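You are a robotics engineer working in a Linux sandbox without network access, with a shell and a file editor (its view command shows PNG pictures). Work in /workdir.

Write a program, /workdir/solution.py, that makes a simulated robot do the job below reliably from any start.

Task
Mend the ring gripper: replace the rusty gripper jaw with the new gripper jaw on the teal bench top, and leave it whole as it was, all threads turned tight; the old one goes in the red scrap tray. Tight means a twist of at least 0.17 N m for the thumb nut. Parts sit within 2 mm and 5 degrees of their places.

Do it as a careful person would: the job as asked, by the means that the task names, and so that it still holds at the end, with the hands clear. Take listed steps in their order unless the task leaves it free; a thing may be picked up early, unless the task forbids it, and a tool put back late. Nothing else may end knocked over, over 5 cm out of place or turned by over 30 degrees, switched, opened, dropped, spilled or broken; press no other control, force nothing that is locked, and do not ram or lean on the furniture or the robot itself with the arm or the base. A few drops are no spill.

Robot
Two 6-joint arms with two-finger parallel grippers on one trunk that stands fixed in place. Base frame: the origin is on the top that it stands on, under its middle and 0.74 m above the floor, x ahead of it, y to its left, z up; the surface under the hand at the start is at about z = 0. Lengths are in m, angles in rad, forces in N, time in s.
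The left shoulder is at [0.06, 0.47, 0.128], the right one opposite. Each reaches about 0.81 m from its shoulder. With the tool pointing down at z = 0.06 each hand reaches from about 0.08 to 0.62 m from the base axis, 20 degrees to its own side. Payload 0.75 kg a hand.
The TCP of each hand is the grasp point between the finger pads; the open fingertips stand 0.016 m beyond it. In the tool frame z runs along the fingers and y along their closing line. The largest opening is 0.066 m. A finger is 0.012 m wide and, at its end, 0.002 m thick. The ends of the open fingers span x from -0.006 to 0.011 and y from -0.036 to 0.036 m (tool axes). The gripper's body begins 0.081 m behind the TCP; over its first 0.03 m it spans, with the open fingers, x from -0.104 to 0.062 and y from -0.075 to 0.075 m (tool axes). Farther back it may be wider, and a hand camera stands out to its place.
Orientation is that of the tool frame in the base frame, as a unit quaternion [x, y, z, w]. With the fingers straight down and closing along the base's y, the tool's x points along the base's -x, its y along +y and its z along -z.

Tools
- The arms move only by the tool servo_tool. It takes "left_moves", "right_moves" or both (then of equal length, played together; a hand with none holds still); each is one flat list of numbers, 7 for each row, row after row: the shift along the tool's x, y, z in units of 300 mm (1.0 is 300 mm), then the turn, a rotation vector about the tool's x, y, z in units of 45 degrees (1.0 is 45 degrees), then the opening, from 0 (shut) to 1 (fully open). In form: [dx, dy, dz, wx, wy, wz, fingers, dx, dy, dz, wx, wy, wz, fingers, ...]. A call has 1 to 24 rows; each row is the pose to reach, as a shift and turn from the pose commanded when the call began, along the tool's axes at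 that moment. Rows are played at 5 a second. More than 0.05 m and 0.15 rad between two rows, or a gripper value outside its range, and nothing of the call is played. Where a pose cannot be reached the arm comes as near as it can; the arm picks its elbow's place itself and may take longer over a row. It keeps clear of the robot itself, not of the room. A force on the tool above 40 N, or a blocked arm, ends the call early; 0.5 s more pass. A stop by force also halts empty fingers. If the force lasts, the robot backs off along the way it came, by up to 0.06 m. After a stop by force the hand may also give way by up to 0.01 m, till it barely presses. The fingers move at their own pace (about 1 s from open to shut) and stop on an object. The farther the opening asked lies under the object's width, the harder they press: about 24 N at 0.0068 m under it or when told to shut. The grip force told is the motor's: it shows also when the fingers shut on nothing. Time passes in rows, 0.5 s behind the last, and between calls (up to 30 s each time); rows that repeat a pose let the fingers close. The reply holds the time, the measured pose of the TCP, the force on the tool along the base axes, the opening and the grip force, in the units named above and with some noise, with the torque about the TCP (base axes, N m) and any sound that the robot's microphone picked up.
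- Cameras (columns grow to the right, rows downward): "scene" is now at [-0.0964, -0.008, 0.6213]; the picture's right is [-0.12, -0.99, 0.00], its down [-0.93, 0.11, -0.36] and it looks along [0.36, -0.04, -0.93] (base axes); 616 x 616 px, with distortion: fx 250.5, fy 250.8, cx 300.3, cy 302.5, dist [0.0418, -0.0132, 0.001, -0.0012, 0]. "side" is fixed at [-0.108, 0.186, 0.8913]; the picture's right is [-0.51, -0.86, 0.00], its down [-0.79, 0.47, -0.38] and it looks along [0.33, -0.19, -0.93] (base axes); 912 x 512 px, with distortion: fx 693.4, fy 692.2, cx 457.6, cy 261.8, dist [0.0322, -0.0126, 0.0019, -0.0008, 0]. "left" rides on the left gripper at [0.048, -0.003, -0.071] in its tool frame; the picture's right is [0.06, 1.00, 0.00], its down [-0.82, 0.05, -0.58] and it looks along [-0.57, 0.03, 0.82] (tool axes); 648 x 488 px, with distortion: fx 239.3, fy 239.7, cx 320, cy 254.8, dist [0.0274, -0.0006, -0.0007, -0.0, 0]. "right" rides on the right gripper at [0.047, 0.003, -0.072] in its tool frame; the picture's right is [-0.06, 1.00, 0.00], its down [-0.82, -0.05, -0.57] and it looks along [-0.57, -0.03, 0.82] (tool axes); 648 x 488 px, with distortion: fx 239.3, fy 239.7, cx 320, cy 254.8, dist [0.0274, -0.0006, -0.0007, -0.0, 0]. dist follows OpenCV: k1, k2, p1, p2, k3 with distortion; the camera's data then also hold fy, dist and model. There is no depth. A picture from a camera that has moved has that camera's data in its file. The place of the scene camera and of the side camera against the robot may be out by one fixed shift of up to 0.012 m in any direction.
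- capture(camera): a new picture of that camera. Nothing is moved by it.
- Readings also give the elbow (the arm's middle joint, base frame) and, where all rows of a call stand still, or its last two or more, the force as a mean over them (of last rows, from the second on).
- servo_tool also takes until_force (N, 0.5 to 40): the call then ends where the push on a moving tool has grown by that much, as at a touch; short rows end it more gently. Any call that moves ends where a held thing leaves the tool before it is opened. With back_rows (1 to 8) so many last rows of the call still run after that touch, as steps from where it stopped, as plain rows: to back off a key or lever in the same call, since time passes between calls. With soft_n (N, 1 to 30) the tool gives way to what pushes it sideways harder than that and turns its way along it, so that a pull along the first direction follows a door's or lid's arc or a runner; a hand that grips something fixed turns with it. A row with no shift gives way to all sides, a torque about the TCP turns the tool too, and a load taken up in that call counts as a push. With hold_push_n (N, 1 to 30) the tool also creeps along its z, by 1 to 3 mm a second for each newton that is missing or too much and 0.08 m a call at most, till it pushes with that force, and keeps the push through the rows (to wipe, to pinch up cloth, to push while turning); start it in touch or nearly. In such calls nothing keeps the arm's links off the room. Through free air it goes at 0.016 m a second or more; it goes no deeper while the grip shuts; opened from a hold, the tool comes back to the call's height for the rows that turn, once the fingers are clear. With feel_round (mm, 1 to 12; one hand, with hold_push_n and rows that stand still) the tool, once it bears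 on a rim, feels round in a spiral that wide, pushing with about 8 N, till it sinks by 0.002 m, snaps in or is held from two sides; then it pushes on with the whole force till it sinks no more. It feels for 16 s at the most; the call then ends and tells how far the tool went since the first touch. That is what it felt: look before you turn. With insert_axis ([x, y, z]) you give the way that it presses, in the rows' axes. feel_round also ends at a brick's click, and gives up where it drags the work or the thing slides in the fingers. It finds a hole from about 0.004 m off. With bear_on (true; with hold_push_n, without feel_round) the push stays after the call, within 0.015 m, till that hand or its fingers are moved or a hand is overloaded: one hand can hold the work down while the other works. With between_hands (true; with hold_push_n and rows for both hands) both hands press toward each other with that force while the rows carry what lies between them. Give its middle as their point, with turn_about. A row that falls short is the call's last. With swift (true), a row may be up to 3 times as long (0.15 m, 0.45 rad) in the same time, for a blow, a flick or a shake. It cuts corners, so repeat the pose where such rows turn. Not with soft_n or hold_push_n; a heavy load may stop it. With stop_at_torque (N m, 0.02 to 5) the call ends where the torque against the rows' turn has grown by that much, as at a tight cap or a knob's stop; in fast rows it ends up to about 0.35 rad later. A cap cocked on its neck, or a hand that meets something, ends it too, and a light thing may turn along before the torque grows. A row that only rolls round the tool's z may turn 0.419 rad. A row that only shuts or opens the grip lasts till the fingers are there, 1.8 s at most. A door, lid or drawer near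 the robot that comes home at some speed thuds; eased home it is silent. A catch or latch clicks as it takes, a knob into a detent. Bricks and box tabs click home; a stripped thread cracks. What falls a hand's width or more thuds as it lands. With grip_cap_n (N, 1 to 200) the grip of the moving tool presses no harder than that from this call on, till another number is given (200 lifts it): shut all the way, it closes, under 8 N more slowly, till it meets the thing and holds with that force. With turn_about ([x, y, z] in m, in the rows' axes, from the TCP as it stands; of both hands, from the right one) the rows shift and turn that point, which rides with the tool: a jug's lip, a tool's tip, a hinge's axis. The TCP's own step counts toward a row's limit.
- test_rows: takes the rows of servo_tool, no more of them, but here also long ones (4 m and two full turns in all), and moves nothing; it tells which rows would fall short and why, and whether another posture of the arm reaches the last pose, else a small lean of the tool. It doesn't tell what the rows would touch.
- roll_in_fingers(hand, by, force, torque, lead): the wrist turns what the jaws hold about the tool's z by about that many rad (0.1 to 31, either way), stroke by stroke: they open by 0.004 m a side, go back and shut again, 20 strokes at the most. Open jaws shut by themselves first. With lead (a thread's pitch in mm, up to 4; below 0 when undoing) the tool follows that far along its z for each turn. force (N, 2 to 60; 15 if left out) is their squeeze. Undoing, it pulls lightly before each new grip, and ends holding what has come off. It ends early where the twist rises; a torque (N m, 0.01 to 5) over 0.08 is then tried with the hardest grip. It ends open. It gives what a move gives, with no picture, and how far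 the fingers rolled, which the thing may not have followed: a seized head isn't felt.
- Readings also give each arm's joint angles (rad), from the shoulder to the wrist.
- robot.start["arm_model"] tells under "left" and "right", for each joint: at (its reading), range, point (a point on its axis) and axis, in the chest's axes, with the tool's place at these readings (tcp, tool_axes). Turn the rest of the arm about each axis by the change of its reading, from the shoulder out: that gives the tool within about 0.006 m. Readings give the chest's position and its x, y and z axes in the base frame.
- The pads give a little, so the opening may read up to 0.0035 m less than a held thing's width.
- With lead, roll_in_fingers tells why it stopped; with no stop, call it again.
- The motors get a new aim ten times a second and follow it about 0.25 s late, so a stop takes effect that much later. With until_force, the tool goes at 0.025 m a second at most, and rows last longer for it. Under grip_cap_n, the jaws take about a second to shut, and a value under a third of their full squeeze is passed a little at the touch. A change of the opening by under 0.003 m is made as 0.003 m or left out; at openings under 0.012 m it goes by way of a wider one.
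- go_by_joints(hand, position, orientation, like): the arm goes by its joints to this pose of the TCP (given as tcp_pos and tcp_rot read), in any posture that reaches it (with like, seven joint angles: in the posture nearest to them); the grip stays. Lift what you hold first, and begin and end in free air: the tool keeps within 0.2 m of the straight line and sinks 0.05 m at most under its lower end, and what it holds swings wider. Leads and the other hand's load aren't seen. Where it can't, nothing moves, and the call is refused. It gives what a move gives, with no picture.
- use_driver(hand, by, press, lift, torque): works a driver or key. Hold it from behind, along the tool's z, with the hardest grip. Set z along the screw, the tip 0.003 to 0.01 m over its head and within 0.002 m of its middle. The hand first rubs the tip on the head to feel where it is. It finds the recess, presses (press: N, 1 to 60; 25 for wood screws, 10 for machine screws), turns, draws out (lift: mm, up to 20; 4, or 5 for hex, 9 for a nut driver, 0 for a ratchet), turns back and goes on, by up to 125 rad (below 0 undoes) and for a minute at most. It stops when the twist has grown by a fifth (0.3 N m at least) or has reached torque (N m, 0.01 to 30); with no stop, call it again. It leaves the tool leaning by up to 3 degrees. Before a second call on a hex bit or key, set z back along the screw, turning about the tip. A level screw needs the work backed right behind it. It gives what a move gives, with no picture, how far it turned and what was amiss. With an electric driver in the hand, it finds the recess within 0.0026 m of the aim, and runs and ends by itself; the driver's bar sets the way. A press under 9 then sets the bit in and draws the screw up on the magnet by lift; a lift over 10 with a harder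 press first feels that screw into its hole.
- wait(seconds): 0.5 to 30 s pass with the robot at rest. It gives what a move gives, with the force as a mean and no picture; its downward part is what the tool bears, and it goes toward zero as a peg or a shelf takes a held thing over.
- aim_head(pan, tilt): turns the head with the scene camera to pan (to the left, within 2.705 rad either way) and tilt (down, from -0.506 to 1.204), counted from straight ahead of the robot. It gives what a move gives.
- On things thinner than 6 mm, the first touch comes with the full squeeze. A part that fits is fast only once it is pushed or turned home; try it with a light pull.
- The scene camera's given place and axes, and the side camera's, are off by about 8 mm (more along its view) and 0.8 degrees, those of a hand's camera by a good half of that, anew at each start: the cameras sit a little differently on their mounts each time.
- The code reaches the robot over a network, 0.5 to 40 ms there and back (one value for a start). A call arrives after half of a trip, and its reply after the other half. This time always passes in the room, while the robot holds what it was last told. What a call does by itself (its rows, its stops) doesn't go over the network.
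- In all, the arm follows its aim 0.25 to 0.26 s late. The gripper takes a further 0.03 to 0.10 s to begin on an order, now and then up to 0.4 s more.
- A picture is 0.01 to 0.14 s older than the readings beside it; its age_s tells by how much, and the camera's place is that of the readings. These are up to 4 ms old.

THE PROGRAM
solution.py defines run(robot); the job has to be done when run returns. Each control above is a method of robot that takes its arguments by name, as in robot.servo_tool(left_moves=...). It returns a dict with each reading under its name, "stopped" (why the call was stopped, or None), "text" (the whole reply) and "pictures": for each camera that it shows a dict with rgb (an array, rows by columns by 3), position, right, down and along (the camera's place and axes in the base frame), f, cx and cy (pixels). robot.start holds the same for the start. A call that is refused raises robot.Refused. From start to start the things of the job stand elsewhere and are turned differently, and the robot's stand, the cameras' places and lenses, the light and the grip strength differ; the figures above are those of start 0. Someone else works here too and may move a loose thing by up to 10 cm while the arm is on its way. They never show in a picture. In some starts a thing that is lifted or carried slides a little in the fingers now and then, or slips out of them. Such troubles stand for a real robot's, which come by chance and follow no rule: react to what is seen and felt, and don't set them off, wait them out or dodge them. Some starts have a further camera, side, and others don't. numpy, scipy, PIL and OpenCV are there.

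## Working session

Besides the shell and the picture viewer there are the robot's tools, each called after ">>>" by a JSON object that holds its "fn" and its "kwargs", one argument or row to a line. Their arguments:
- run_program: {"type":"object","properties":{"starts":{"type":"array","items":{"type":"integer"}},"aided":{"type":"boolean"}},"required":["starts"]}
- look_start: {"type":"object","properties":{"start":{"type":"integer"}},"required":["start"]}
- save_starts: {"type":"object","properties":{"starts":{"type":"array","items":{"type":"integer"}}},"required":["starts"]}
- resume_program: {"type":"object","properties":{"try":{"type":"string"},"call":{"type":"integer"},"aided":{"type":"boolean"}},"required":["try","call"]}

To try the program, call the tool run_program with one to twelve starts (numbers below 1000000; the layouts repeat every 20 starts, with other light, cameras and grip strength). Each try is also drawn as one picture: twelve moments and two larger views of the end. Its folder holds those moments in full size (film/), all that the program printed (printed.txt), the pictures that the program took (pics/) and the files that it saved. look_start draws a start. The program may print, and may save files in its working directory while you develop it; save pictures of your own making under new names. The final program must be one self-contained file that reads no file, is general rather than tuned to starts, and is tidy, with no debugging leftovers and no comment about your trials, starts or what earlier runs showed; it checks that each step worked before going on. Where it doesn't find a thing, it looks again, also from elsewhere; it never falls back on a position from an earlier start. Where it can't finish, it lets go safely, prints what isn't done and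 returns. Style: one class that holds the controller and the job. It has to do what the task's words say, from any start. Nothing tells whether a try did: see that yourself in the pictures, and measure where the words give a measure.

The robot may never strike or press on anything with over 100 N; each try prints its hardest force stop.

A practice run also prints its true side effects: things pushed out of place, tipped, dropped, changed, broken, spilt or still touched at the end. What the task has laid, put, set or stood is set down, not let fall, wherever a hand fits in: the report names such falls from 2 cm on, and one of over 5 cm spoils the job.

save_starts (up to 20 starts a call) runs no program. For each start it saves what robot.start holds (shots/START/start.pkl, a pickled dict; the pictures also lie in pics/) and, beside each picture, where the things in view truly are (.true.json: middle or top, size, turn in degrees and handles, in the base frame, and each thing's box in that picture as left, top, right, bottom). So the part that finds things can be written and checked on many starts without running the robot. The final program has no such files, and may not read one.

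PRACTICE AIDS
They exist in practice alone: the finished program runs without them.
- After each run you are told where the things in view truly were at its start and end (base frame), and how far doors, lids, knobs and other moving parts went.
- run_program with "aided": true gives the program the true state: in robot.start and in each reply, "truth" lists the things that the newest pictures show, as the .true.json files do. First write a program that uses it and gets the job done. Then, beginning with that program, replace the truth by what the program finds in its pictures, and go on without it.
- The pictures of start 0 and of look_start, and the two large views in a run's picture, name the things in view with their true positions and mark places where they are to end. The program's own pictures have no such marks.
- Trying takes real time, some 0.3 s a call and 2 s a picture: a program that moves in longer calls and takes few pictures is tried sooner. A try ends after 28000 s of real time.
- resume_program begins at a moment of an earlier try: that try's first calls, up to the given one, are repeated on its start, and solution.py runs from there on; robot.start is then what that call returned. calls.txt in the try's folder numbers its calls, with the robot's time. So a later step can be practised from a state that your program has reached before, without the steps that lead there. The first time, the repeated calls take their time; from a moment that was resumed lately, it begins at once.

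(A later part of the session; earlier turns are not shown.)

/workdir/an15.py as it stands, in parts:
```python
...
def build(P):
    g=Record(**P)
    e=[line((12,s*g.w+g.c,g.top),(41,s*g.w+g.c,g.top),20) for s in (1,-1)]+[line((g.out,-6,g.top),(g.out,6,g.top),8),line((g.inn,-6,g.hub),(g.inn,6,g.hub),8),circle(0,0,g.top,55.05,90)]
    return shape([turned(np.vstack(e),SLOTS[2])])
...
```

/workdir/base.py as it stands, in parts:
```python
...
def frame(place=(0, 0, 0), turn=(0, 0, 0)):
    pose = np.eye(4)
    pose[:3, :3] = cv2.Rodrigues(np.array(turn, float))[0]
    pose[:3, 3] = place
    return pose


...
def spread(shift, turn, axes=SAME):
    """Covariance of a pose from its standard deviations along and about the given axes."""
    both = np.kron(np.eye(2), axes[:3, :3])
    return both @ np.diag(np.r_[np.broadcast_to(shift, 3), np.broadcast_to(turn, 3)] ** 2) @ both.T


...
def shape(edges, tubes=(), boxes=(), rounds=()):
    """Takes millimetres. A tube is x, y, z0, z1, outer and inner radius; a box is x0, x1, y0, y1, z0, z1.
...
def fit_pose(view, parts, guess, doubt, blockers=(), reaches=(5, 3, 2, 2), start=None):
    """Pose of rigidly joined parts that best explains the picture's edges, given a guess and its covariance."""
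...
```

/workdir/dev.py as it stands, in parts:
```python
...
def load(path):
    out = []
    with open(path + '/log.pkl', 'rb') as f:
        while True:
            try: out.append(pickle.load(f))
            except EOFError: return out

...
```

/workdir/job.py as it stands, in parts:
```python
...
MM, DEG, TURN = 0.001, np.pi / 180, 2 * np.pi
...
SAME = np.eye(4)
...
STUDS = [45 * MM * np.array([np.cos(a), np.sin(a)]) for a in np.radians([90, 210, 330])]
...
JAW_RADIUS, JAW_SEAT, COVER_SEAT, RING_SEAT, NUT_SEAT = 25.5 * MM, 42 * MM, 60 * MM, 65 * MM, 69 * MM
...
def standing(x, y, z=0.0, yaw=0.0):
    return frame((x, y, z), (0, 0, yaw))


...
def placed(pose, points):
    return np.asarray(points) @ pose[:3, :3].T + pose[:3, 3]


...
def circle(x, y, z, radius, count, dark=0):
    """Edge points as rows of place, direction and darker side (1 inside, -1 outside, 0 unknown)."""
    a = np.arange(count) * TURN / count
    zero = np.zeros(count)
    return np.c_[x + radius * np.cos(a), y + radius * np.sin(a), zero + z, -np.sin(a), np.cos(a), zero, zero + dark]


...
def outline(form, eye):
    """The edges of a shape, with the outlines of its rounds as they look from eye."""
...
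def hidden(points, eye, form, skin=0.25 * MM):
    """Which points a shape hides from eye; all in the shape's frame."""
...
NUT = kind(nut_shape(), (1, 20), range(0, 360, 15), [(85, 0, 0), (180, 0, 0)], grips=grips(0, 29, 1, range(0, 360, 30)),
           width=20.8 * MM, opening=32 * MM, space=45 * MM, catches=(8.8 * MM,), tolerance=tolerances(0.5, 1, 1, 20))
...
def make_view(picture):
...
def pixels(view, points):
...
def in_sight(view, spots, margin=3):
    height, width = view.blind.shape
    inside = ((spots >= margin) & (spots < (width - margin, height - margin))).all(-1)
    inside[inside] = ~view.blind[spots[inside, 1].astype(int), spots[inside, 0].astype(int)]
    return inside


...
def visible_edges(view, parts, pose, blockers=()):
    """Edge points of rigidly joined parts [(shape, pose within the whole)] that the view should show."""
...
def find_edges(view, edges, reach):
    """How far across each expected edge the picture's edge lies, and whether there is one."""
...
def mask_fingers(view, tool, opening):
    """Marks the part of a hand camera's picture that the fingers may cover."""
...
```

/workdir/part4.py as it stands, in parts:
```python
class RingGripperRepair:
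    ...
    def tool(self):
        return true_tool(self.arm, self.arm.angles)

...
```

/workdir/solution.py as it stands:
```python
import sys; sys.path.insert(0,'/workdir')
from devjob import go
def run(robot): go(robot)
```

```bash
cd /workdir && cat dev.py && cat geo.py && ls && ls runs && ls runs/020_start7 | head -40
```

```text
"""Development helpers (logging proxy, kinematics)."""
import numpy as np, pickle, time
from scipy.spatial.transform import Rotation as Rot

class Log:
    def __init__(s, robot):
        s._r = robot; s.start = robot.start; s.Refused = robot.Refused
        s.f = open('log.pkl', 'wb'); s.n = 0; s.note = None
        pickle.dump(('start', {}, robot.start, None), s.f)
    def mark(s, kind, data):
        pickle.dump(('mark', kind, data, None), s.f); s.f.flush()
    def __getattr__(s, name):
        fn = getattr(s._r, name)
        def call(**kw):
            r = fn(**kw); s.n += 1
            pickle.dump((name, kw, r, s.note), s.f); s.f.flush()
            return r
        return call

def load(path):
    out = []
    with open(path + '/log.pkl', 'rb') as f:
        while True:
            try: out.append(pickle.load(f))
            except EOFError: return out

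IDX = [0, 1, 3, 4, 5, 6]
class Kin:
    def __init__(s, start, h):
        m = start['arm_model'][h]
        s.q0 = np.array(m['at'])[IDX]; s.pt = np.array(m['point'])[IDX] + start['chest position']
        s.ax = np.array(m['axis'])[IDX]; s.ax /= np.linalg.norm(s.ax, axis=1)[:, None]
        s.T0 = np.eye(4); s.T0[:3, :3] = Rot.from_matrix(np.array(m['tool_axes']).T).as_matrix(); s.T0[:3, 3] = np.array(m['tcp']) + start['chest position']
    def fk(s, q, jac=False):
        T = np.eye(4); A = []; P = []
        for i in range(6):
            A.append(T[:3, :3] @ s.ax[i]); P.append(T[:3, :3] @ s.pt[i] + T[:3, 3])
            E = np.eye(4); E[:3, :3] = Rot.from_rotvec(s.ax[i] * (q[i] - s.q0[i])).as_matrix(); E[:3, 3] = s.pt[i] - E[:3, :3] @ s.pt[i]
            T = T @ E
        T = T @ s.T0
        if not jac: return T
        A = np.array(A)
        return T, np.vstack([np.cross(A, T[:3, 3] - np.array(P)).T, A.T])
    def ik(s, T, q):
        q = np.array(q, float)
        for _ in range(50):
            F, J = s.fk(q, True)
            e = np.r_[T[:3, 3] - F[:3, 3], Rot.from_matrix(T[:3, :3] @ F[:3, :3].T).as_rotvec()]
            d = np.linalg.solve(J.T @ J + 1e-6 * np.eye(6), J.T @ e)
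            q += d * min(1, 0.3 / max(1e-9, np.abs(d).max()))
            if np.abs(d).max() < 1e-7: break
        return q

def pose(r, h):
    T = np.eye(4); T[:3, :3] = Rot.from_quat(r[h + '_tcp_rot']).as_matrix(); T[:3, 3] = r[h + '_tcp_pos']; return T
def down(p, yaw, pitch=0.0):
    T = np.eye(4); T[:3, 3] = p
    T[:3, :3] = Rot.from_euler('z', yaw).as_matrix() @ Rot.from_euler('y', -pitch).as_matrix() @ np.diag([-1., 1, -1]); return T

class Drv:
    def __init__(s, robot):
        s.r = Log(robot); s.last = robot.start; s.grip = {'left': 1., 'right': 1.}
        s.kin = {h: Kin(robot.start, h) for h in s.grip}
        s.cmd = {h: pose(robot.start, h) for h in s.grip}
    def q(s, h): return np.array(s.last[h + '_joint angles'])[IDX]
    def rows(s, h, Ts, **kw):
        rows = []
        for T in Ts:
            D = np.linalg.inv(s.cmd[h]) @ T
            rows += list(D[:3, 3] / 0.3) + list(Rot.from_matrix(D[:3, :3]).as_rotvec() / (np.pi / 4)) + [s.grip[h]]
        s.cmd[h] = Ts[-1]; s.r.note = (h, Ts[-1])
        s.last = s.r.servo_tool(**{h + '_moves': [float(x) for x in rows]}, **kw)
        return s.last
    def move(s, h, T, step=0.03, hold=0, **kw):
        C = s.cmd[h]; d = T[:3, 3] - C[:3, 3]; w = Rot.from_matrix(T[:3, :3] @ C[:3, :3].T).as_rotvec()
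        n = int(max(1, np.ceil(np.linalg.norm(d) / step), np.ceil(np.linalg.norm(w) / 0.12)))
        Ts = []
        for i in range(1, n + 1):
            X = np.eye(4); X[:3, 3] = C[:3, 3] + d * i / n; X[:3, :3] = Rot.from_rotvec(w * i / n).as_matrix() @ C[:3, :3]; Ts.append(X)
        Ts += [Ts[-1]] * hold
        for i in range(0, len(Ts), 24): r = s.rows(h, Ts[i:i + 24], **kw)
        return r
"""dev: load calibrated views of a run, overlay wireframes, triangulate"""
from dbg import *
def views(run):
    out=[];last=None
    for kind,a,b,c in load('/workdir/runs/'+run):
        if kind=='capture': last=b
        elif kind=='mark' and a=='view':
            hand=list(last['pictures'])[0]
            v=make_view(last['pictures'][hand]);v.tag,v.pose,v.tool,v.opening=b[:4];v.truth=last.get('truth');v.hand=hand
            mask_fingers(v,v.tool,v.opening);out.append(v)
    return out
def wire(v,segs,pose,centre,half=100,s=4,col=(0,255,0)):
    c=pixels(v,placed(pose,np.array([centre])*MM))[0]
    x0,y0=int(c[0]-half),int(c[1]-half)
    M=np.array([[s,0,-(x0-.5)*s-.5],[0,s,-(y0-.5)*s-.5]],float)
    im=cv2.warpAffine(np.ascontiguousarray(v.rgb[...,::-1]),M,(2*half*s,2*half*s),flags=cv2.INTER_CUBIC)
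    for seg in segs:
        p=pixels(v,placed(pose,np.array(seg,float)*MM))@M[:,:2].T+M[:,2]
        for u in p: cv2.circle(im,tuple(np.round(u).astype(int)),1,col,-1)
    return im,M
def tri(obs,pose=np.eye(4)):
    A=np.zeros((3,3));b=np.zeros(3)
    for v,u in obs:
        o=v.pose[:3,3];d=on_level(v,[u],o[2]-.1)[0]-o;d/=norm(d);P=np.eye(3)-np.outer(d,d);A+=P;b+=P@o
    p=np.linalg.solve(A,b)
    return placed(inv(pose),p)*1e3,[np.round(pixels(v,p[None])[0]-u,1) for v,u in obs]
def tile(ims,cols,out='/workdir/v/m.png'):
    while len(ims)%cols: ims.append(np.zeros_like(ims[0]))
    cv2.imwrite(out,np.vstack([np.hstack(ims[i:i+cols]) for i in range(0,len(ims),cols)]))
def bundle(build,P,V,poses,iters=(4,3,2,1.5,1.5),free=None,blockers=None):
    """build(P)->shape ; fits the parameter dict P over views V with object poses"""
    keys=free or list(P)
    for reach in iters:
        A=[];B=[];form=build(P)
        ders=[]
        for k in keys:
            Q=dict(P);Q[k]+=.01;ders.append(build(Q))
        for i,(v,pose) in enumerate(zip(V,poses)):
            eye=placed(inv(pose),v.pose[:3,3]);E=outline(form,eye)
            pts=placed(pose,E[:,:3]);sp=pixels(v,pts);ok=in_sight(v,sp)&~hidden(E[:,:3],eye,form)
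            for f,w in (blockers[i] if blockers else ()):
                ok&=~hidden(placed(inv(w),pts),placed(inv(w),v.pose[:3,3]),f)
            if not ok.any(): continue
            al=pixels(v,pts+1e-4*E[:,3:6]@pose[:3,:3].T)-sp;ac=al[:,::-1]*(-1,1)/norm(al,axis=1,keepdims=True)
            e=Record(points=pts[ok],spots=sp[ok],across=ac[ok],dark=E[ok,6]);off,found=find_edges(v,e,reach)
            J=np.stack([((pixels(v,placed(pose,outline(d,eye)[:,:3]))-sp)*ac).sum(1)[ok]/.01 for d in ders],1)
            A.append(J[found]);B.append(off[found])
        A=np.vstack(A);B=np.concatenate(B);x=np.zeros(len(keys))
        for _ in range(5):
            w=1/(1+((B-A@x)/(reach/4))**2);H=A.T@(A*w[:,None])+np.eye(len(keys))*.3;x=np.linalg.solve(H,A.T@(w*B))
        for k,d in zip(keys,x): P[k]+=d
    sd=np.sqrt(np.diag(inv(H)))*.5
    print(' '.join(f'{k}={P[k]:.2f}({s:.2f})' for k,s in zip(keys,sd)),'inl',(abs(B-A@x)<.7).mean().round(2),len(B))
    return P
def turned(edges,a):
    R=standing(0,0,0,a)[:3,:3];e=np.array(edges);e[:,:3]=e[:,:3]@R.T;e[:,3:6]=e[:,3:6]@R.T;return e
def show(v,parts,pose,centre,half=100,s=4,blockers=()):
    im,M=wire(v,[],pose,centre,half,s)
    e=visible_edges(v,parts,pose,blockers);off,found=find_edges(v,e,2)
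    for u,ok in zip(e.spots@M[:,:2].T+M[:,2],found&(abs(off)<.8)): cv2.circle(im,tuple(u.round().astype(int)),1,(0,255,0) if ok else (255,0,255),-1)
    return im
__pycache__
an1.py
an10.py
an11.py
an12.py
an13.py
an14.py
an15.py
an16.py
an17.py
an18.py
an19.py
an2.py
an20.py
an21.py
an22.py
an23.py
an24.py
an3.py
an4.py
an5.py
an6.py
an7.py
an8.py
an9.py
band.pkl
base.py
build.sh
core.py
core_v1.py
dbg.py
dev.py
devjob.py
fing.pkl
fitgeo.py
geo.py
job.py
kin.pkl
layouts.txt
mock.py
mont.py
part1.py
part2.py
part3.py
part4.py
pics
replay.pkl
runs
shots
solution.py
start0
v
vis.py
002_start7
003_start7
004_start12
004_start4
004_start7
005_start7
006_start7
007_start7
008_start7
009_start7
010_start7
011_start7
012_start7
013_start7
014_start7
015_start0
015_start1
015_start2
015_start3
015_start5
015_start6
015_start7
015_start8
016_start0
016_start2
017_start2
017_start7
018_start2
018_start7
019_start7
020_start7
calls.txt
ck_0.pkl
ck_1059.pkl
ck_1095.pkl
ck_11.pkl
ck_115.pkl
ck_225.pkl
ck_316.pkl
ck_351.pkl
ck_381.pkl
ck_384.pkl
ck_427.pkl
ck_488.pkl
ck_547.pkl
ck_651.pkl
ck_771.pkl
ck_910.pkl
cks.txt
film
film.png
log.pkl
pics
printed.txt
solution.py
trace.txt
```

```bash
cd /workdir && grep -n "look#\|accept\|load " runs/020_start7/trace.txt | cut -c1-210 | head -70
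```

```text
5:   3    6.8    accept scrap tray True 0.83/87  at [-106.2 -230.5   -2.1    0.2   -0.    84.1] 
8:   5   12.2   look#0 loc=True 0.84/623 corr [ 6.2  4.2  0.8  1.2  0.7 -3.2]
10:   7   15.6   look#1 loc=True 0.84/621 corr [-0.1 -0.1 -0.2  0.3 -0.1 -0.1]
12:   9   21.4   look#2 loc=True 0.87/616 corr [-0.4 -0.3 -0.3  0.1  0.2  0. ]
14:  11   24.4   look#3 loc=True 0.83/601 corr [-0.7  0.  -0.1 -0.  -0.1 -0. ]
23:  15   33.4    look#4 loc=True 0.83/521 corr [ 0.2 -0.1  0.1  0.2  0.1  0.1]
25:  15   33.4     accept thumb nut 1 True 0.82/40 [-0.7  1.  -2.2  0.2  0.  -0. ] at [-0.2 46.  66.8  0.2  0.  -0. ] true-est [ 0.7 -1.   2.2] yaw -90.0 tilt 0
26:  19   36.6    look#5 loc=True 0.75/419 corr [-0.2 -0.2 -0.1  0.  -0.1 -0.1]
49:  98  138.4   look#6 loc=True 0.74/431 corr [ 0.5  0.1 -0.1  0.   0.1 -0.1]
50:                load 0.58/25x37 held [ 6.8 -0.3 41.4] tilt [-5.6  0.4] to seat [ 1.3 -6.4 23.8 -6.  -0.9 -0.2] true-est [-1.1  4.6 -4.7] yaw 66.0 tilt 0
53: 103  144.6   look#7 loc=True 0.77/172 corr [-0.9 -0.2  0.5 -0.2 -0.   0. ]
54:                load 0.85/35x37 held [ 0.6 -0.2 46.8] tilt [-0.1  0.3] true-est [0.1 0.4 0.4] yaw -24.0 tilt 6
63: 115  155.3    look#8 loc=True 0.80/350 corr [ 0.2  0.1 -0.6  0.1 -0.1 -0.1]
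65: 115  155.3     accept thumb nut 1 True 0.87/48 [ 0.3 -0.1 -1.7  0.   0.3 -0. ] at [-110.6    2.3   -1.8   -0.4    0.3  -90. ] true-est [ 0.4 -0.3  1.8] yaw -24.0 tilt 0
74: 120  168.0    look#9 loc=True 0.81/460 corr [0.5 0.1 0.4 0.1 0.  0.2]
76: 120  168.0     accept thumb nut 2 True 0.82/40 [-0.7  0.9 -2.3  0.2  0.  -0. ] at [-39.8 -21.2  66.7   0.2   0.   -0. ] true-est [ 0.6 -0.4  2.3] yaw -90.0 tilt 0
77: 125  172.2    look#10 loc=True 0.73/314 corr [ 0.  -0.  -0.1 -0.1  0.1 -0.1]
100: 204  273.9   look#11 loc=True 0.83/271 corr [ 0.  -0.  -0.5 -0.1 -0.  -0. ]
101:                load 0.73/30x1 held [ 0.1  0.1 30. ] tilt [0.3 0. ] to seat [-0.2 -0.5 33.6 -0.9  0.4  0.2] true-est [ 0.1 -0.2  1.4] yaw 63.0 tilt 1
104: 211  288.4   look#12 loc=True 0.76/91 corr [ 0.   0.3 -1.   0.2 -0.2  0. ]
105:                load 0.73/30x1 held [-0.   0.1 30.3] tilt [-0.2 -0.1] true-est [ 0.3 -1.   2.2] yaw 107.0 tilt 0
116: 225  300.2    look#13 loc=True 0.68/70 corr [-0.1 -0.2 -0.2 -0.   0.2 -0.1]
118: 225  300.2     accept thumb nut 2 True 0.86/49 [-0.3 -0.  -1.1 -0.5 -0.5  0. ] at [-111.   -56.7   -3.3   -0.2   -0.1   45.5] true-est [ 0.5 -1.3  3.3] yaw 108.0 tilt 0
127: 229  305.3    look#14 loc=True 0.86/452 corr [-0.2  0.2  1.1 -0.1  0.1  0.1]
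129: 229  305.3     accept thumb nut 3 True 0.80/39 [-0.5  0.7 -2.1  0.1  0.1  0. ] at [ 38.2 -22.1  66.9   0.1   0.1   0. ] true-est [ 0.5 -0.2  2.1] yaw -90.0 tilt 0
130: 234  310.2    look#15 loc=True 0.84/385 corr [ 0.2  0.1 -0.2 -0.  -0.1 -0. ]
153: 296  399.7   look#16 loc=True 0.84/223 corr [ 0.4 -0.2 -0.3  0.1  0.1  0.1]
154:                load 0.71/30x1 held [-0.4  0.2 33. ] tilt [-1.3  0. ] to seat [ 0.6 -0.8 32.8 -2.6 -0.2  0.3] true-est [ 0.5 -0.5  2.2] yaw 71.0 tilt 2
157: 303  414.3   look#17 loc=True 0.98/40 corr [-0.4  0.5  0.  -0.  -0.1  0. ]
158:                load 0.74/32x1 held [-0.4  0.2 33.1] tilt [-1.7 -0.1] true-est [ 1.4 -0.3  1.5] yaw 116.0 tilt 1
168: 316  425.4    look#18 loc=True 0.93/38 corr [-0.1 -0.2 -0.1 -0.   0.   0. ]
170: 316  425.4     accept thumb nut 3 True 0.84/48 [-0.2 -0.1 -1.2 -0.4 -0.6 -0.1] at [-111.3   63.1   -2.6   -0.3   -0.5   45.4] true-est [ 1.  -1.1  2.6] yaw 116.0 tilt 0
176: 320  432.8   look#19 loc=True 0.86/513 corr [ 0.4 -0.6  0.3  0.1 -0.  -0.1]
177: 325  437.8   look#20 loc=True 0.83/404 corr [-0.3  0.2 -0.   0.   0.  -0.1]
178: 334  445.6   look#21 loc=True 0.78/199 corr [ 0.   0.2  0.2 -0.2 -0.   0.1]
179:                load 0.74/112x1 held [ 2.8  0.1 23. ] tilt [-0.4 -0.2] to seat [ 0.7 -0.1 24.5  0.2 -0.2 -0.1] true-est [ 0.3  0.1 -0.5] yaw -90.0 tilt 0
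182: 339  449.8   look#22 loc=True 0.74/315 corr [-0.5  0.8 -0.4 -0.   0.   0.1]
183:                load 0.82/124x1 held [ 2.9  0.2 23. ] tilt [-0.5 -0.1] true-est [ 0.4 -0.1 -0.6] yaw -90.0 tilt 0
192: 351  460.4    look#23 loc=True 0.74/324 corr [ 0.   0.1 -0.3  0.   0.1 -0.1]
194: 351  460.4     accept guard ring True 0.98/204 [-0.1  0.2 -0.   0.1  0.2 -0.3] at [-11.5 172.6  -0.1  -0.1   0.   -0.3] true-est [ 0.1 -0.5  0.1] yaw -90.0 tilt 0
200: 355  464.8   look#24 loc=True 0.80/404 corr [ 0.1 -0.8  0.3  0.2 -0.1  0. ]
201: 360  468.8   look#25 loc=True 0.68/267 corr [-0.1 -0.2 -0.1 -0.1 -0.  -0.1]
202: 364  473.5   look#26 loc=True 0.75/124 corr [ 0.2  0.1  0.3 -0.1  0.   0.2]
203:                load 0.74/107x1 held [ 3.3  0.2 22.9] tilt [-0.2  0. ] to seat [-0.4 -0.2 19.3  0.3  0.1  0.4] true-est [ 0.4  0.2 -0.3] yaw -90.0 tilt 0
206: 369  478.1   look#27 loc=False 0.68/15 corr [ 0.  0.  0.  0. -0.  0.]
207:                load 0.72/105x1 held [ 3.2  0.2 23. ] tilt [-0.2 -0. ] true-est [ 0.4  0.6 -0.1] yaw -90.0 tilt 0
216: 381  488.6    look#28 loc=True 0.87/72 corr [-0.5  0.3 -0.2  0.1  0.  -0.1]
218: 381  488.6     accept jaw cover True 0.91/192 [-0.9  0.5 -0.2 -0.1  0.1 -0.8] at [-151.3  152.6    0.    -0.1    0.    -0.3] true-est [ 0.7 -0.1 -0. ] yaw -90.0 tilt 0
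224: 384  492.0   look#29 loc=True 0.83/530 corr [ 0.6  0.   0.3 -0.  -0.1  0. ]
233: 387  500.6     look#30 loc=True 0.78/540 corr [-0.9 -0.7  1.2  1.8  0.9  2.4]
235: 389  503.9     look#31 loc=True 0.80/577 corr [-0.  -0.1  0.2 -0.3  0.  -0.1]
237: 391  509.8     look#32 loc=True 0.83/577 corr [ 0.  -0.4 -0.2 -0.1 -0.1  0. ]
239: 393  512.7     look#33 loc=True 0.81/505 corr [-0.7  0.7  0.3 -0.1  0.2  0. ]
241: 396  515.8    look#34 loc=True 0.79/434 corr [ 0.1 -0.5  0.   0.  -0.1 -0.1]
242: 402  520.8    look#35 loc=True 0.69/312 corr [ 0.1  0.2  0.1  0.2 -0.   0.1]
243: 410  528.4    look#36 loc=True 0.74/199 corr [-0.   0.  -0.3 -0.   0.1 -0.2]
244:                 load 0.86/74x1 held [ 5.3  0.1 28.7] tilt [-1.1  0. ] to seat [-0.4 -1.  17.1 -2.5  0.5 -0. ] true-est [ 0.2 -0.5  1.9] yaw -90.0 tilt 1
246: 414  535.1  look#37 loc=False 0.00/0 corr [ 0.  0.  0.  0. -0. -0.]
247:               load 0.97/84x37 held [ 5.4  0.1 32.3] tilt [0.8 0. ] true-est [-2.1  0.8  0.5] yaw 129.0 tilt 2
249: 414  535.1   accept scrap tray True 0.90/37 [ 2.3  0.7  1.5  0.3  0.2 -0. ] at [-104.  -229.8   -0.6    0.6   -0.    84.1] true-est [-1.3 -0.1  0.6] yaw -96.0 tilt 0
257: 423  542.3  look#38 loc=False 0.00/0 corr [ 0.  0.  0.  0. -0.  0.]
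258:               load 0.80/70x1 held [ 5.3  0.1 31.9] tilt [1.3 0. ] true-est [-1.2  0.1  0. ] yaw 129.0 tilt 0
260: 423  542.3   accept scrap tray True 1.00/32 [ 0.4  0.   0.1  0.1 -0.2 -0.1] at [-103.6 -229.8   -0.5    0.5   -0.3   84. ] true-est [-1.7 -0.1  0.5] yaw -96.0 tilt 0
262: 427  546.1   look#39 loc=False 0.00/0 corr [ 0.  0.  0.  0.  0. -0.]
264: 427  546.1    accept rusty jaw True 0.87/104 [-0.3  0.2 -0.3  0.1  0.3 -0.5] at [-104.5 -229.8    3.7    0.6    0.1  128.3] true-est [-0.9 -0.2  0.3] yaw 129.0 tilt 0
275: 433  554.6      look#40 loc=True 0.86/75 corr [ 0.2  0.6  0.3  0.1 -0.  -0. ]
277: 433  554.6      accept new jaw True 0.83/113  at [  76.   131.1    0.7   -0.    -0.7 -156.2] true-est [-0.7 -1.  -0.7] yaw -156.0 tilt 0
279: 437  560.2    look#41 loc=True 0.86/32 corr [ 0.1 -0.2 -0.4  0.   0.   0.1]
281: 437  560.2     accept new jaw True 0.89/108 [-0.  -0.  -0.1  0.6 -0.5 -0.1] at [  75.9  131.     0.6    0.7    0.  -156.3] true-est [-0.5 -0.7 -0.6] yaw -156.0 tilt 0
282: 443  565.0    look#42 loc=True 0.64/18 corr [-0.2 -0.1  0.1 -0.   0.  -0. ]
```

```bash
cd /workdir && cat > g2.py <<'EOF'
"""dev: views of a devjob run (with marks), overlays, bundle fit"""
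from job import *
from dev import load
np.set_printoptions(suppress=True,precision=2,linewidth=200)
def views(run):
    out=[];last=None
    for kind,a,b,c in load('/workdir/runs/'+run):
        if kind=='capture': last=b
        elif kind=='mark' and a=='look':
            v=make_view(last['pictures'][b['hand']]);vars(v).update(b);v.truth=last.get('truth')
            mask_fingers(v,v.tool,v.opening);out.append(v)
    return out
def crop(v,pose,centre,half=100,s=4):
    c=pixels(v,placed(pose,np.array([centre])*MM))[0]
    x0,y0=int(c[0]-half),int(c[1]-half)
    M=np.array([[s,0,-(x0-.5)*s-.5],[0,s,-(y0-.5)*s-.5]],float)
    return cv2.warpAffine(np.ascontiguousarray(v.rgb[...,::-1]),M,(2*half*s,2*half*s),flags=cv2.INTER_CUBIC),M
def tile(ims,cols,out='/workdir/v/m.png'):
    while len(ims)%cols: ims.append(np.zeros_like(ims[0]))
    cv2.imwrite(out,np.vstack([np.hstack(ims[i:i+cols]) for i in range(0,len(ims),cols)]))
def show(v,parts,pose,centre,half=100,s=4,blockers=()):
    im,M=crop(v,pose,centre,half,s)
    e=visible_edges(v,parts,pose,blockers)
    if len(e.points):
        off,found=find_edges(v,e,2)
        for u,ok in zip(e.spots@M[:,:2].T+M[:,2],found&(abs(off)<.8)): cv2.circle(im,tuple(u.round().astype(int)),2,(0,255,0) if ok else (255,0,255),-1)
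    return im
def bundle(build,P,V,poses,iters=(4,3,2,1.5,1.5),free=None,blockers=None):
    keys=free or list(P)
    for reach in iters:
        A=[];B=[];form=build(P)
        ders=[]
        for k in keys:
            Q=dict(P);Q[k]+=.001;ders.append(build(Q))
        for i,(v,pose) in enumerate(zip(V,poses)):
            eye=placed(inv(pose),v.pose[:3,3]);E=outline(form,eye)
            pts=placed(pose,E[:,:3]);sp=pixels(v,pts);ok=in_sight(v,sp)&~hidden(E[:,:3],eye,form)
            for f,w in (blockers[i] if blockers else ()):
                ok&=~hidden(placed(inv(w),pts),placed(inv(w),v.pose[:3,3]),f)
            if not ok.any() or any(len(outline(d,eye))!=len(E) for d in ders): continue
            al=pixels(v,pts+1e-4*E[:,3:6]@pose[:3,:3].T)-sp;ac=al[:,::-1]*(-1,1)/norm(al,axis=1,keepdims=True)
            e=Record(points=pts[ok],spots=sp[ok],across=ac[ok],dark=E[ok,6]);off,found=find_edges(v,e,reach)
            J=np.stack([((pixels(v,placed(pose,outline(d,eye)[:,:3]))-sp)*ac).sum(1)[ok]/.001 for d in ders],1)
            A.append(J[found]);B.append(off[found])
        A=np.vstack(A);B=np.concatenate(B);x=np.zeros(len(keys))
        for _ in range(5):
            w=1/(1+((B-A@x)/(reach/4))**2);H=A.T@(A*w[:,None])+np.eye(len(keys))*.3;x=np.linalg.solve(H,A.T@(w*B))
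        for k,d in zip(keys,x): P[k]+=d
    sd=np.sqrt(np.diag(inv(H)))*.5
    print(' '.join(f'{k}={P[k]:.2f}({s:.2f})' for k,s in zip(keys,sd)),'inl',(abs(B-A@x)<.7).mean().round(2),len(B))
    return P
EOF
cat > an25.py <<'EOF'
from g2 import *
V=views('020_start7')
print(len(V))
ims=[]
for n,k in ((4,0),(5,0),(9,1),(3,0),(3,1),(14,2)):
    v=V[n];pose=v.fixture@standing(*STUDS[k],NUT_SEAT)
    ims.append(show(v,[(NUT.form,SAME)],pose,(0,0,20),45,5))
tile(ims,3)
EOF
python an25.py
```

```text
114
```

View /workdir/v/m.png

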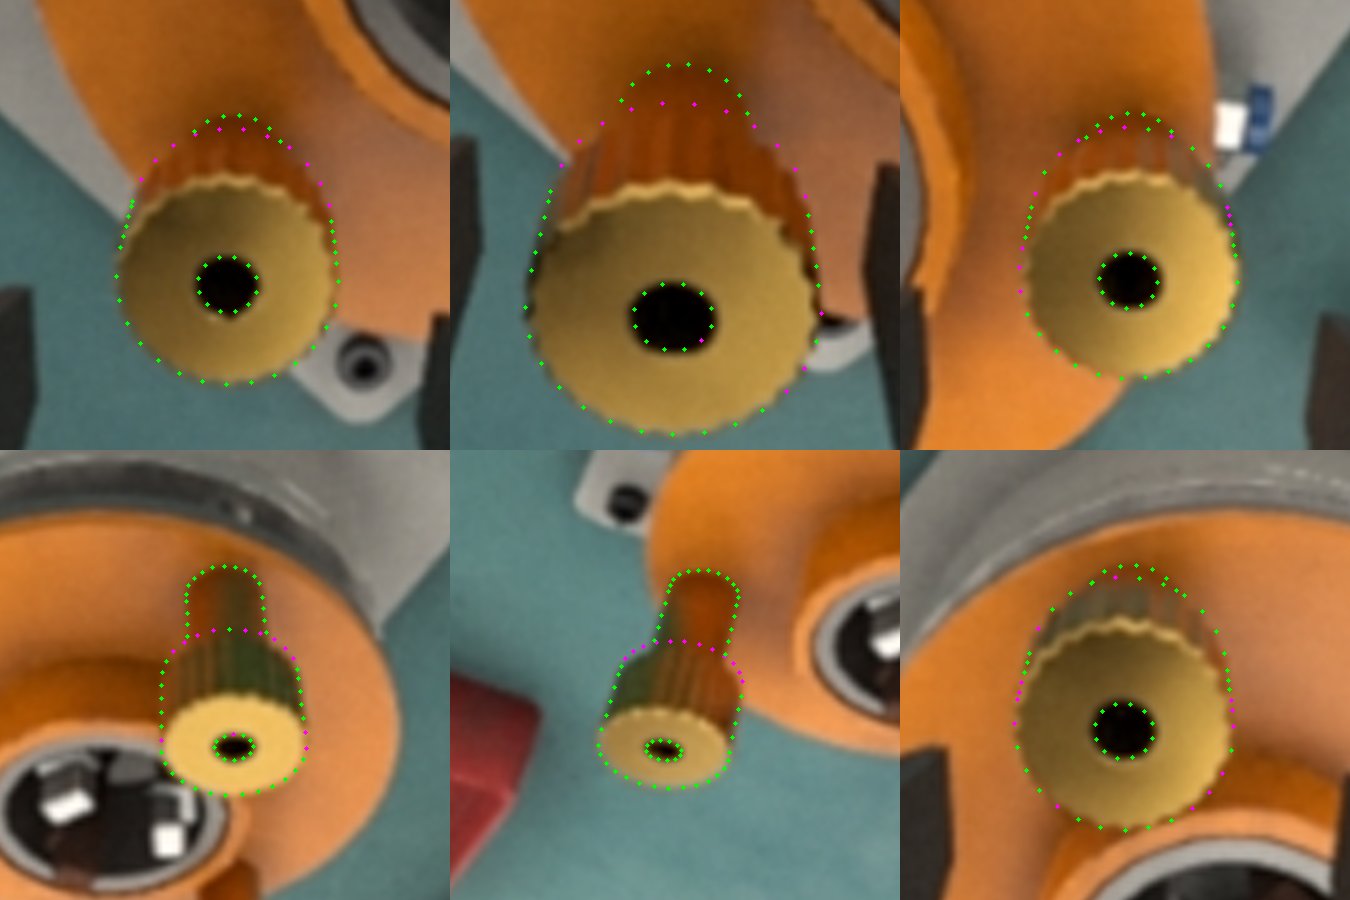

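```bash
cd /workdir && cat > an26.py <<'EOF'
from g2 import *
V=views('020_start7')
# views of nuts with known poses from truth
def truth_nuts(v):
    T=v.truth or []
    c=[t for t in V[0].truth if t['name']=='guard ring'][0]
    out=[]
    for t in T:
        if t['name']=='thumb nut' and t['tilt']==0:
            p=np.array(t['centre'])-np.r_[c['centre'][:2],0]-(0,0,.017)
            out.append(v.fixture@frame(p))
    return out
def build(P):
    return shape([circle(0,0,P['top'],P['hole'],12,1),circle(0,0,P['top'],P['rt'],28)],tubes=[(0,0,P['hb'],P['top'],min(P['rt'],P['r'])-.2,0),(0,0,0,P['hb'],P['rs'],0)],
       rounds=[(0,0,P['hb'],P['top']-1,P['r']),(0,0,P['z0'],P['hb']-.5,P['rs'])])
VV=[];PP=[];BB=[]
for v in V[:15]:
    for name,state,pose,seat in v.things[:3]:
        if state in('home',):
            VV.append(v);PP.append(v.fixture@seat);BB.append([(RING.form,v.fixture@standing(0,0,RING_SEAT))])
print(len(VV))
P=dict(top=34,hole=2.9,rt=10.5,hb=20,r=10.8,rs=6.5,z0=0)
bundle(build,P,VV,PP,blockers=BB,iters=(2,2,1.5,1.5))
print([ (t['size'],t['centre']) for t in V[0].truth if t['name']=='thumb nut'])
form=build(P)
tile([show(VV[i],[(form,SAME)],PP[i],(0,0,20),45,5) for i in (0,3,9,10,12,15)],3)
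EOF
python an26.py
```

```text
32
top=33.98(0.02) hole=2.90(0.02) rt=10.70(0.01) hb=22.26(0.06) r=10.90(0.01) rs=6.58(0.03) z0=0.26(0.09) inl 0.81 2110
[([0.022, 0.022, 0.034], [0.289, 0.008, 0.086]), ([0.022, 0.022, 0.034], [0.25, 0.075, 0.086]), ([0.022, 0.022, 0.034], [0.211, 0.008, 0.086])]
```

View /workdir/v/m.png

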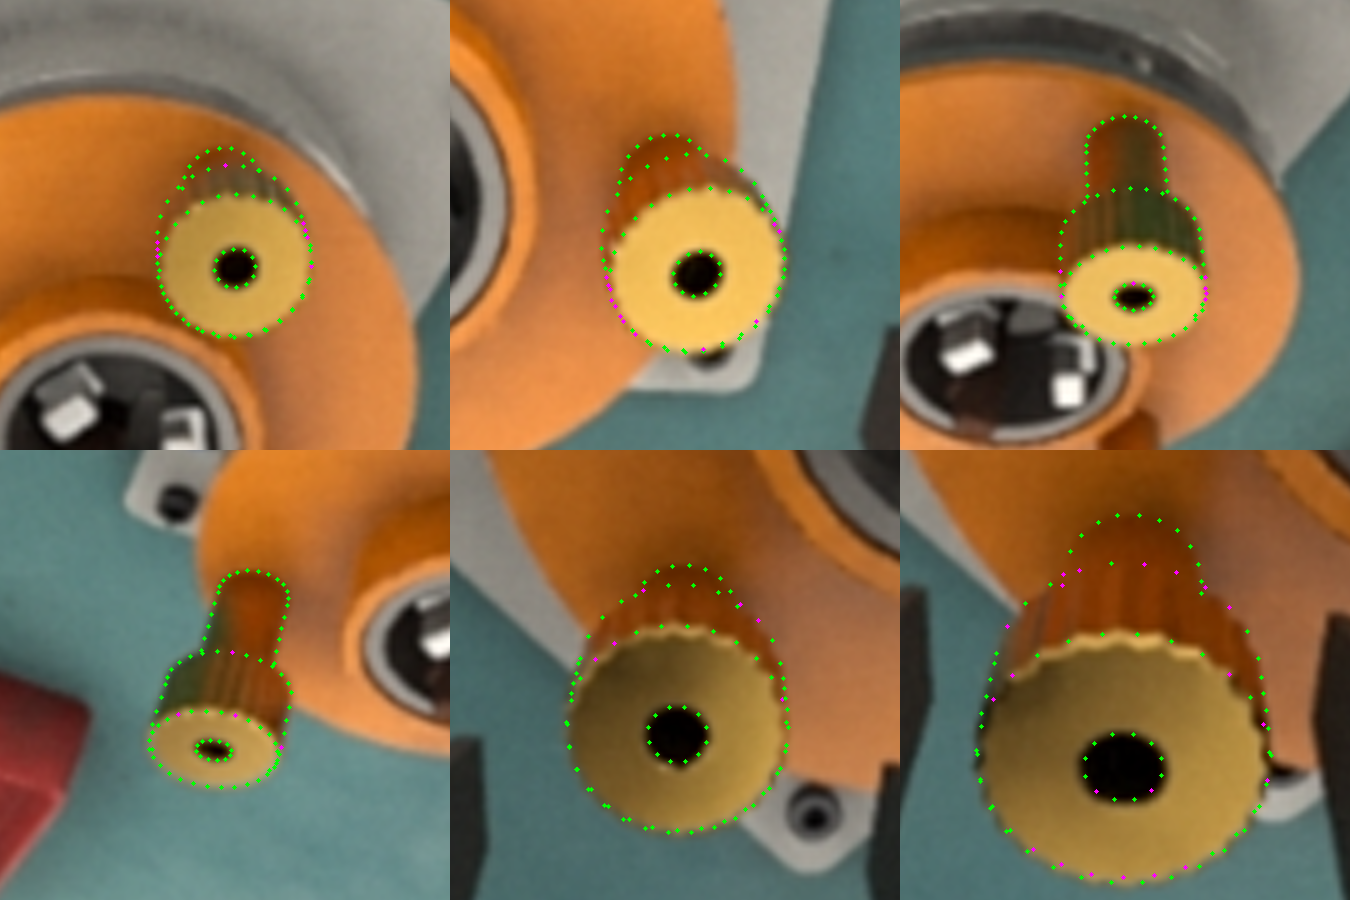

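```bash
cd /workdir && cat > an27.py <<'EOF'
from g2 import *
V=views('020_start7')
c=[t for t in V[0].truth if t['name']=='guard ring'][0]
def mk(rt,r,hb,ztop):
    return shape([circle(0,0,34,2.9,12,1),circle(0,0,34,rt,28)],tubes=[(0,0,hb,34,10.6,0),(0,0,0,hb,6.5,0)],rounds=[(0,0,hb,ztop,r),(0,0,0,hb,6.55)])
KIND={'thumb':NUT,'guard':RING,'jaw cover':COVER}
def solids(v,skip):
    out=[(BODY,v.fixture)]
    for i,(name,state,pose,seat) in enumerate(v.things):
        if i!=skip and state!='lost':
            k=NUT if 'nut' in name else RING if 'ring' in name else COVER if 'cover' in name else TRAY if 'tray' in name else JAW
            out.append((k.form,pose))
    return out
for label,form in (('old',NUT.form),('a',mk(10.7,10.9,22.2,33)),('b',mk(10.7,10.8,22,34)),('c',mk(10.75,10.85,22.1,33.5))):
    R={'home':[],'loose':[],'held':[],'threaded':[]}
    for v in V:
        T=[t for t in v.truth or [] if t['name']=='thumb nut']
        for i,(name,state,pose,seat) in enumerate(v.things[:3]):
            if not T: continue
            mids=[placed(v.fixture,np.array(t['centre'])-np.r_[c['centre'][:2],0]) for t in T]
            mid=min(mids,key=lambda m:norm(m-placed(pose,(0,0,.017))))
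            if norm(mid-placed(pose,(0,0,.017)))>.012 or norm(mid-v.pose[:3,3])>.17: continue
            if state=='home': mid=placed(v.fixture@seat,(0,0,.017))
            start=pose.copy();start[:3,3]+=mid-placed(pose,(0,0,.017))
            doubt=spread(np.array([2,.7,2])*MM,np.radians([.7,3,1.5]),v.tool) if state=='held' else spread((3*MM,3*MM,2*MM),np.radians((.7,.7,4)))
            f=fit_pose(v,[(form,SAME)],start,doubt,solids(v,i))
            if f.count>25: R[state].append(np.r_[v.tool[:3,:3].T@(placed(f.pose,(0,0,.017))-mid)*1e3,f.share,f.count])
    for k,r in R.items():
        if r: print(label,k,len(r),np.mean(r,0),np.std(r,0),np.min(r,0)[3:])
EOF
python an27.py
```

```text
old home 32 [-0.84 -0.02  2.12  0.8  38.  ] [0.64 0.92 0.78 0.09 3.87] [ 0.59 27.  ]
old loose 18 [-0.42 -0.45  1.59  0.81 44.61] [0.47 0.7  0.96 0.08 6.82] [ 0.59 29.  ]
old held 17 [-0.99 -0.03  1.72  0.76 30.88] [0.65 0.47 0.77 0.06 2.54] [ 0.65 26.  ]
a home 40 [-0.03  0.13  0.34  0.86 56.8 ] [ 0.28  0.31  0.46  0.07 13.78] [ 0.68 29.  ]
a loose 21 [-0.03 -0.59  0.59  0.83 64.38] [ 0.45  0.61  0.71  0.11 15.22] [ 0.54 32.  ]
a held 17 [-0.27 -0.04  0.41  0.8  43.18] [0.52 0.47 0.99 0.08 4.66] [ 0.65 34.  ]
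b home 40 [-0.07  0.13  0.61  0.87 59.27] [ 0.29  0.34  0.52  0.06 13.27] [ 0.72 32.  ]
b loose 21 [-0.07 -0.59  0.9   0.84 67.62] [ 0.43  0.62  0.76  0.11 16.28] [ 0.52 32.  ]
b held 17 [-0.47 -0.04  0.93  0.82 47.71] [0.49 0.48 0.9  0.06 3.01] [ 0.71 41.  ]
c home 40 [-0.04  0.14  0.5   0.87 58.3 ] [ 0.29  0.33  0.59  0.08 13.29] [ 0.66 32.  ]
c loose 21 [-0.07 -0.58  0.82  0.85 66.62] [ 0.44  0.62  0.75  0.1  15.46] [ 0.58 34.  ]
c held 17 [-0.32 -0.06  0.54  0.85 48.82] [0.47 0.47 0.88 0.07 3.85] [ 0.7 40. ]
```

```bash
cd /workdir && for d in runs/015_* runs/016_* runs/017_*; do echo $d $(stat -c '%w %y' $d/solution.py | cut -c12-19,48-55) $(stat -c '%y' $d/log.pkl $d/calls.txt| cut -c12-19) $(tail -1 $d/calls.txt | cut -c1-60); done; cat layouts.txt | cut -c1-200 | head -24; nproc; free -g
```

```text
runs/015_start0 19:24:2119:24:21 00:00:00 2 3.1 s servo_tool
runs/015_start1 19:24:2219:24:22 00:00:00 2 3.1 s servo_tool
runs/015_start2 19:24:2619:24:26 00:00:00 2 3.1 s servo_tool
runs/015_start3 19:24:1019:24:10 00:00:00 2 3.1 s servo_tool
runs/015_start5 19:24:2619:24:26 00:00:00 2 3.1 s servo_tool
runs/015_start6 19:24:0919:24:09 00:00:00 2 3.1 s servo_tool
runs/015_start7 19:24:0119:24:01 00:00:00 2 3.5 s servo_tool
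runs/015_start8 19:24:0219:24:02 00:00:00 2 3.1 s servo_tool
runs/016_start0 19:45:1919:45:19 19:48:11 00:00:00 80 79.0 s roll_in_fingers
runs/016_start2 19:45:2019:45:20 19:48:18 00:00:00 74 79.5 s roll_in_fingers
runs/017_start2 19:53:3619:53:36 19:57:50 00:00:00 122 154.3 s servo_tool
runs/017_start7 19:53:3519:53:35 19:59:46 00:00:00 175 217.8 s servo_tool
-- 0 ['scene', 'right', 'left', 'side'] [0.292, 0.2008, 0.2847] [0.2841, -0.0574, 0.2666] [-0.124, 1.201] [-0.0002, -0.0001, 0.128] [1.0, 0.0004, 0.0] [-0.0964 -0.008   0.6213] 250.5 239.3 (488, 648, 
    gripper jaw [0.208, 0.207, 0.024] [0.033, 0.014, 0.048] 138.0 0
    gripper jaw [0.172, 0.043, 0.066] [0.033, 0.014, 0.048] 30.0 0
    gripper jaw [0.128, 0.043, 0.066] [0.033, 0.014, 0.048] 150.0 0
    jaw cover [0.15, 0.03, 0.072] [0.11, 0.11, 0.024] -90.0 0
    guard ring [0.15, 0.03, 0.075] [0.11, 0.11, 0.02] -90.0 0
    thumb nut [0.189, 0.008, 0.086] [0.022, 0.022, 0.034] -90.0 0
    thumb nut [0.15, 0.075, 0.086] [0.022, 0.022, 0.034] -90.0 0
    thumb nut [0.111, 0.008, 0.086] [0.022, 0.022, 0.034] -90.0 0
    rusty gripper jaw [0.15, 0.005, 0.066] [0.033, 0.014, 0.048] -90.0 0
    leaflet [0.386, -0.016, 0.133] [0.42, 0.193, 0.265] -84.0 0
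    scrap tray [0.144, -0.161, 0.015] [0.13, 0.1, 0.03] -109.0 0
-- 1 ['scene', 'right', 'left', 'side'] [0.3156, 0.1624, 0.2963] [0.3349, -0.1163, 0.2444] [-0.473, 1.201] [0.0, -0.0001, 0.1281] [1.0, 0.0, 0.0] [-0.1029 -0.0292  0.6212] 250.0 239.3 (488, 648, 3)
    gripper jaw [0.175, 0.157, 0.024] [0.033, 0.014, 0.048] -172.0 0
    gripper jaw [0.172, 0.043, 0.066] [0.033, 0.014, 0.048] 30.0 0
    gripper jaw [0.128, 0.043, 0.066] [0.033, 0.014, 0.048] 150.0 0
    jaw cover [0.15, 0.03, 0.072] [0.11, 0.11, 0.024] -90.0 0
    guard ring [0.15, 0.03, 0.075] [0.11, 0.11, 0.02] -90.0 0
    thumb nut [0.189, 0.008, 0.086] [0.022, 0.022, 0.034] -90.0 0
    thumb nut [0.15, 0.075, 0.086] [0.022, 0.022, 0.034] -90.0 0
    thumb nut [0.111, 0.008, 0.086] [0.022, 0.022, 0.034] -90.0 0
    rusty gripper jaw [0.15, 0.005, 0.066] [0.033, 0.014, 0.048] -90.0 0
    leaflet [0.361, -0.068, 0.133] [0.42, 0.193, 0.265] -99.0 0
    scrap tray [0.11, -0.286, 0.015] [0.13, 0.1, 0.03] -100.0 0
2
               total        used        free      shared  buff/cache   available
Mem:               3           0           3           0           0           3
Swap:              0           0           0stat: cannot statx 'runs/015_start0/log.pkl': No such file or directory
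stat: cannot statx 'runs/015_start1/log.pkl': No such file or directory
stat: cannot statx 'runs/015_start2/log.pkl': No such file or directory
stat: cannot statx 'runs/015_start3/log.pkl': No such file or directory
stat: cannot statx 'runs/015_start5/log.pkl': No such file or directory
stat: cannot statx 'runs/015_start6/log.pkl': No such file or directory
stat: cannot statx 'runs/015_start7/log.pkl': No such file or directory
stat: cannot statx 'runs/015_start8/log.pkl': No such file or directory
```

```bash
cd /workdir && sed -n 19,72p runs/020_start7/trace.txt | cut -c1-170
```

```text
  11   24.4   > wrist_span thumb nut 1
  11   24.4    < [130. 460.]
  11   24.4   > reach_nut thumb nut 1 2.269
  12   26.3    > travel [251.   73.4 139. ]
  15   33.4    look#4 loc=True 0.83/521 corr [ 0.2 -0.1  0.1  0.2  0.1  0.1]
  15   33.4    > follow . thumb nut 1
  15   33.4     accept thumb nut 1 True 0.82/40 [-0.7  1.  -2.2  0.2  0.  -0. ] at [-0.2 46.  66.8  0.2  0.  -0. ] true-est [ 0.7 -1.   2.2] yaw -90.0 tilt 0
  19   36.6    look#5 loc=True 0.75/419 corr [-0.2 -0.2 -0.1  0.  -0.1 -0.1]
  19   36.6    < 0
  25   42.0   roll 0.80 tq -0.07 w 0.0206  tool [-2.7  0.4 35.6]
  32   48.8   roll 1.60 tq -0.07 w 0.0206  tool [-3.  -1.9 36.1]
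  43   61.1   roll 5.76 tq -0.05 w 0.0204  tool [-0.3  0.4 34.5]
  48   71.4   roll 5.76 tq -0.03 w 0.0209  tool [-0.3  0.5 34.6]
  54   82.2   roll 5.76 tq -0.04 w 0.0206  tool [ 0.   0.7 35.1]
  65   96.6   roll 5.76 tq 0.0 w 0.0204  tool [-0.2  0.9 35.7]
  65   96.6   > comes_off thumb nut 1
  66   97.4    dip -8.0 moved [-0.   0.   0.2] F [  5.1 -13.7  -9.9] sag [-2. -8.  2.  9. -1. -4.] fr 17
  66   97.4    < False
  77  111.8   roll 5.76 tq -0.07 w 0.0209  tool [-0.4  1.  36.3]
  77  111.8   > comes_off thumb nut 1
  78  112.6    dip -8.0 moved [-0.  -0.   0.2] F [  6.5 -14.4  -9.3] sag [-1. -8.  2.  8. -1. -6.] fr 17
  78  112.6    < False
  85  123.3   roll 3.62 tq -0.07 w 0.0209  tool [ 0.3 -0.1 36.8]
  85  123.3   > comes_off thumb nut 1
  86  124.0    dip -8.0 moved [-0.1  0.1  0.2] F [  6.3 -15.6  -9.2] sag [-1. -6.  1.  9.  1. -3.] fr 18
  86  124.0    < False
  95  135.9   roll 5.76 tq -0.03 w 0.0206  tool [-0.1  0.6 36.2]
  95  135.9   > comes_off thumb nut 1
  96  136.7    dip -8.0 moved [ 0.4 -0.1  5.9] F [ 3.1 -7.  -3.8] sag [-1. -7.  1.  7.  0. -2.] fr 18
  96  136.7    < True
  98  138.4   look#6 loc=True 0.74/431 corr [ 0.5  0.1 -0.1  0.   0.1 -0.1]
                load 0.58/25x37 held [ 6.8 -0.3 41.4] tilt [-5.6  0.4] to seat [ 1.3 -6.4 23.8 -6.  -0.9 -0.2] true-est [-1.1  4.6 -4.7] yaw 66.0 tilt 0
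  98  138.4  > put_aside thumb nut 1
  99  138.4   > travel [142.7  30.5  91.9]
 103  144.6   look#7 loc=True 0.77/172 corr [-0.9 -0.2  0.5 -0.2 -0.   0. ]
                load 0.85/35x37 held [ 0.6 -0.2 46.8] tilt [-0.1  0.3] true-est [0.1 0.4 0.4] yaw -24.0 tilt 6
 103  144.6   > set_down [140.  30.   0.]
 107  148.8    > land 0.0095
 108  149.5     dip 3.0 moved [ 0.1  0.7 -3.2] F [-2.9 10.8 -1. ] sag [ -2. -11.  -7.  14.   2.  -8.] fr 20
 109  150.2     dip 5.0 moved [ 0.3  0.7 -4.1] F [-1.5  9.4  0.7] sag [ -2. -11.  -7.  14.   2.  -8.] fr 20
 110  151.0     dip 7.0 moved [ 0.3  0.6 -4.1] F [-1.3  7.9  5. ] sag [ -2. -11.  -7.  14.   2.  -8.] fr 20
 111  151.7     dip 9.0 moved [ 0.3  0.5 -4.1] F [-1.5 11.5  6.2] sag [ -2. -11.  -7.  14.   2.  -8.] fr 20
 111  151.7     < True
 111  151.7   > leave thumb nut 1
 115  155.3    look#8 loc=True 0.80/350 corr [ 0.2  0.1 -0.6  0.1 -0.1 -0.1]
 115  155.3    > follow . thumb nut 1
 115  155.3     accept thumb nut 1 True 0.87/48 [ 0.3 -0.1 -1.7  0.   0.3 -0. ] at [-110.6    2.3   -1.8   -0.4    0.3  -90. ] true-est [ 0.4 -0.3  1.8] yaw -24.0 tilt 0
 115  155.3 == True 104 calls 149 s
 115  155.3 == take off the thumb nut 2
 115  155.3 > take_off thumb nut 2
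 115  155.3  > unscrew thumb nut 2
 115  155.3   > wrist_span thumb nut 2
 115  155.3    < [120. 450.]
 115  155.3   > reach_nut thumb nut 2 2.094
```

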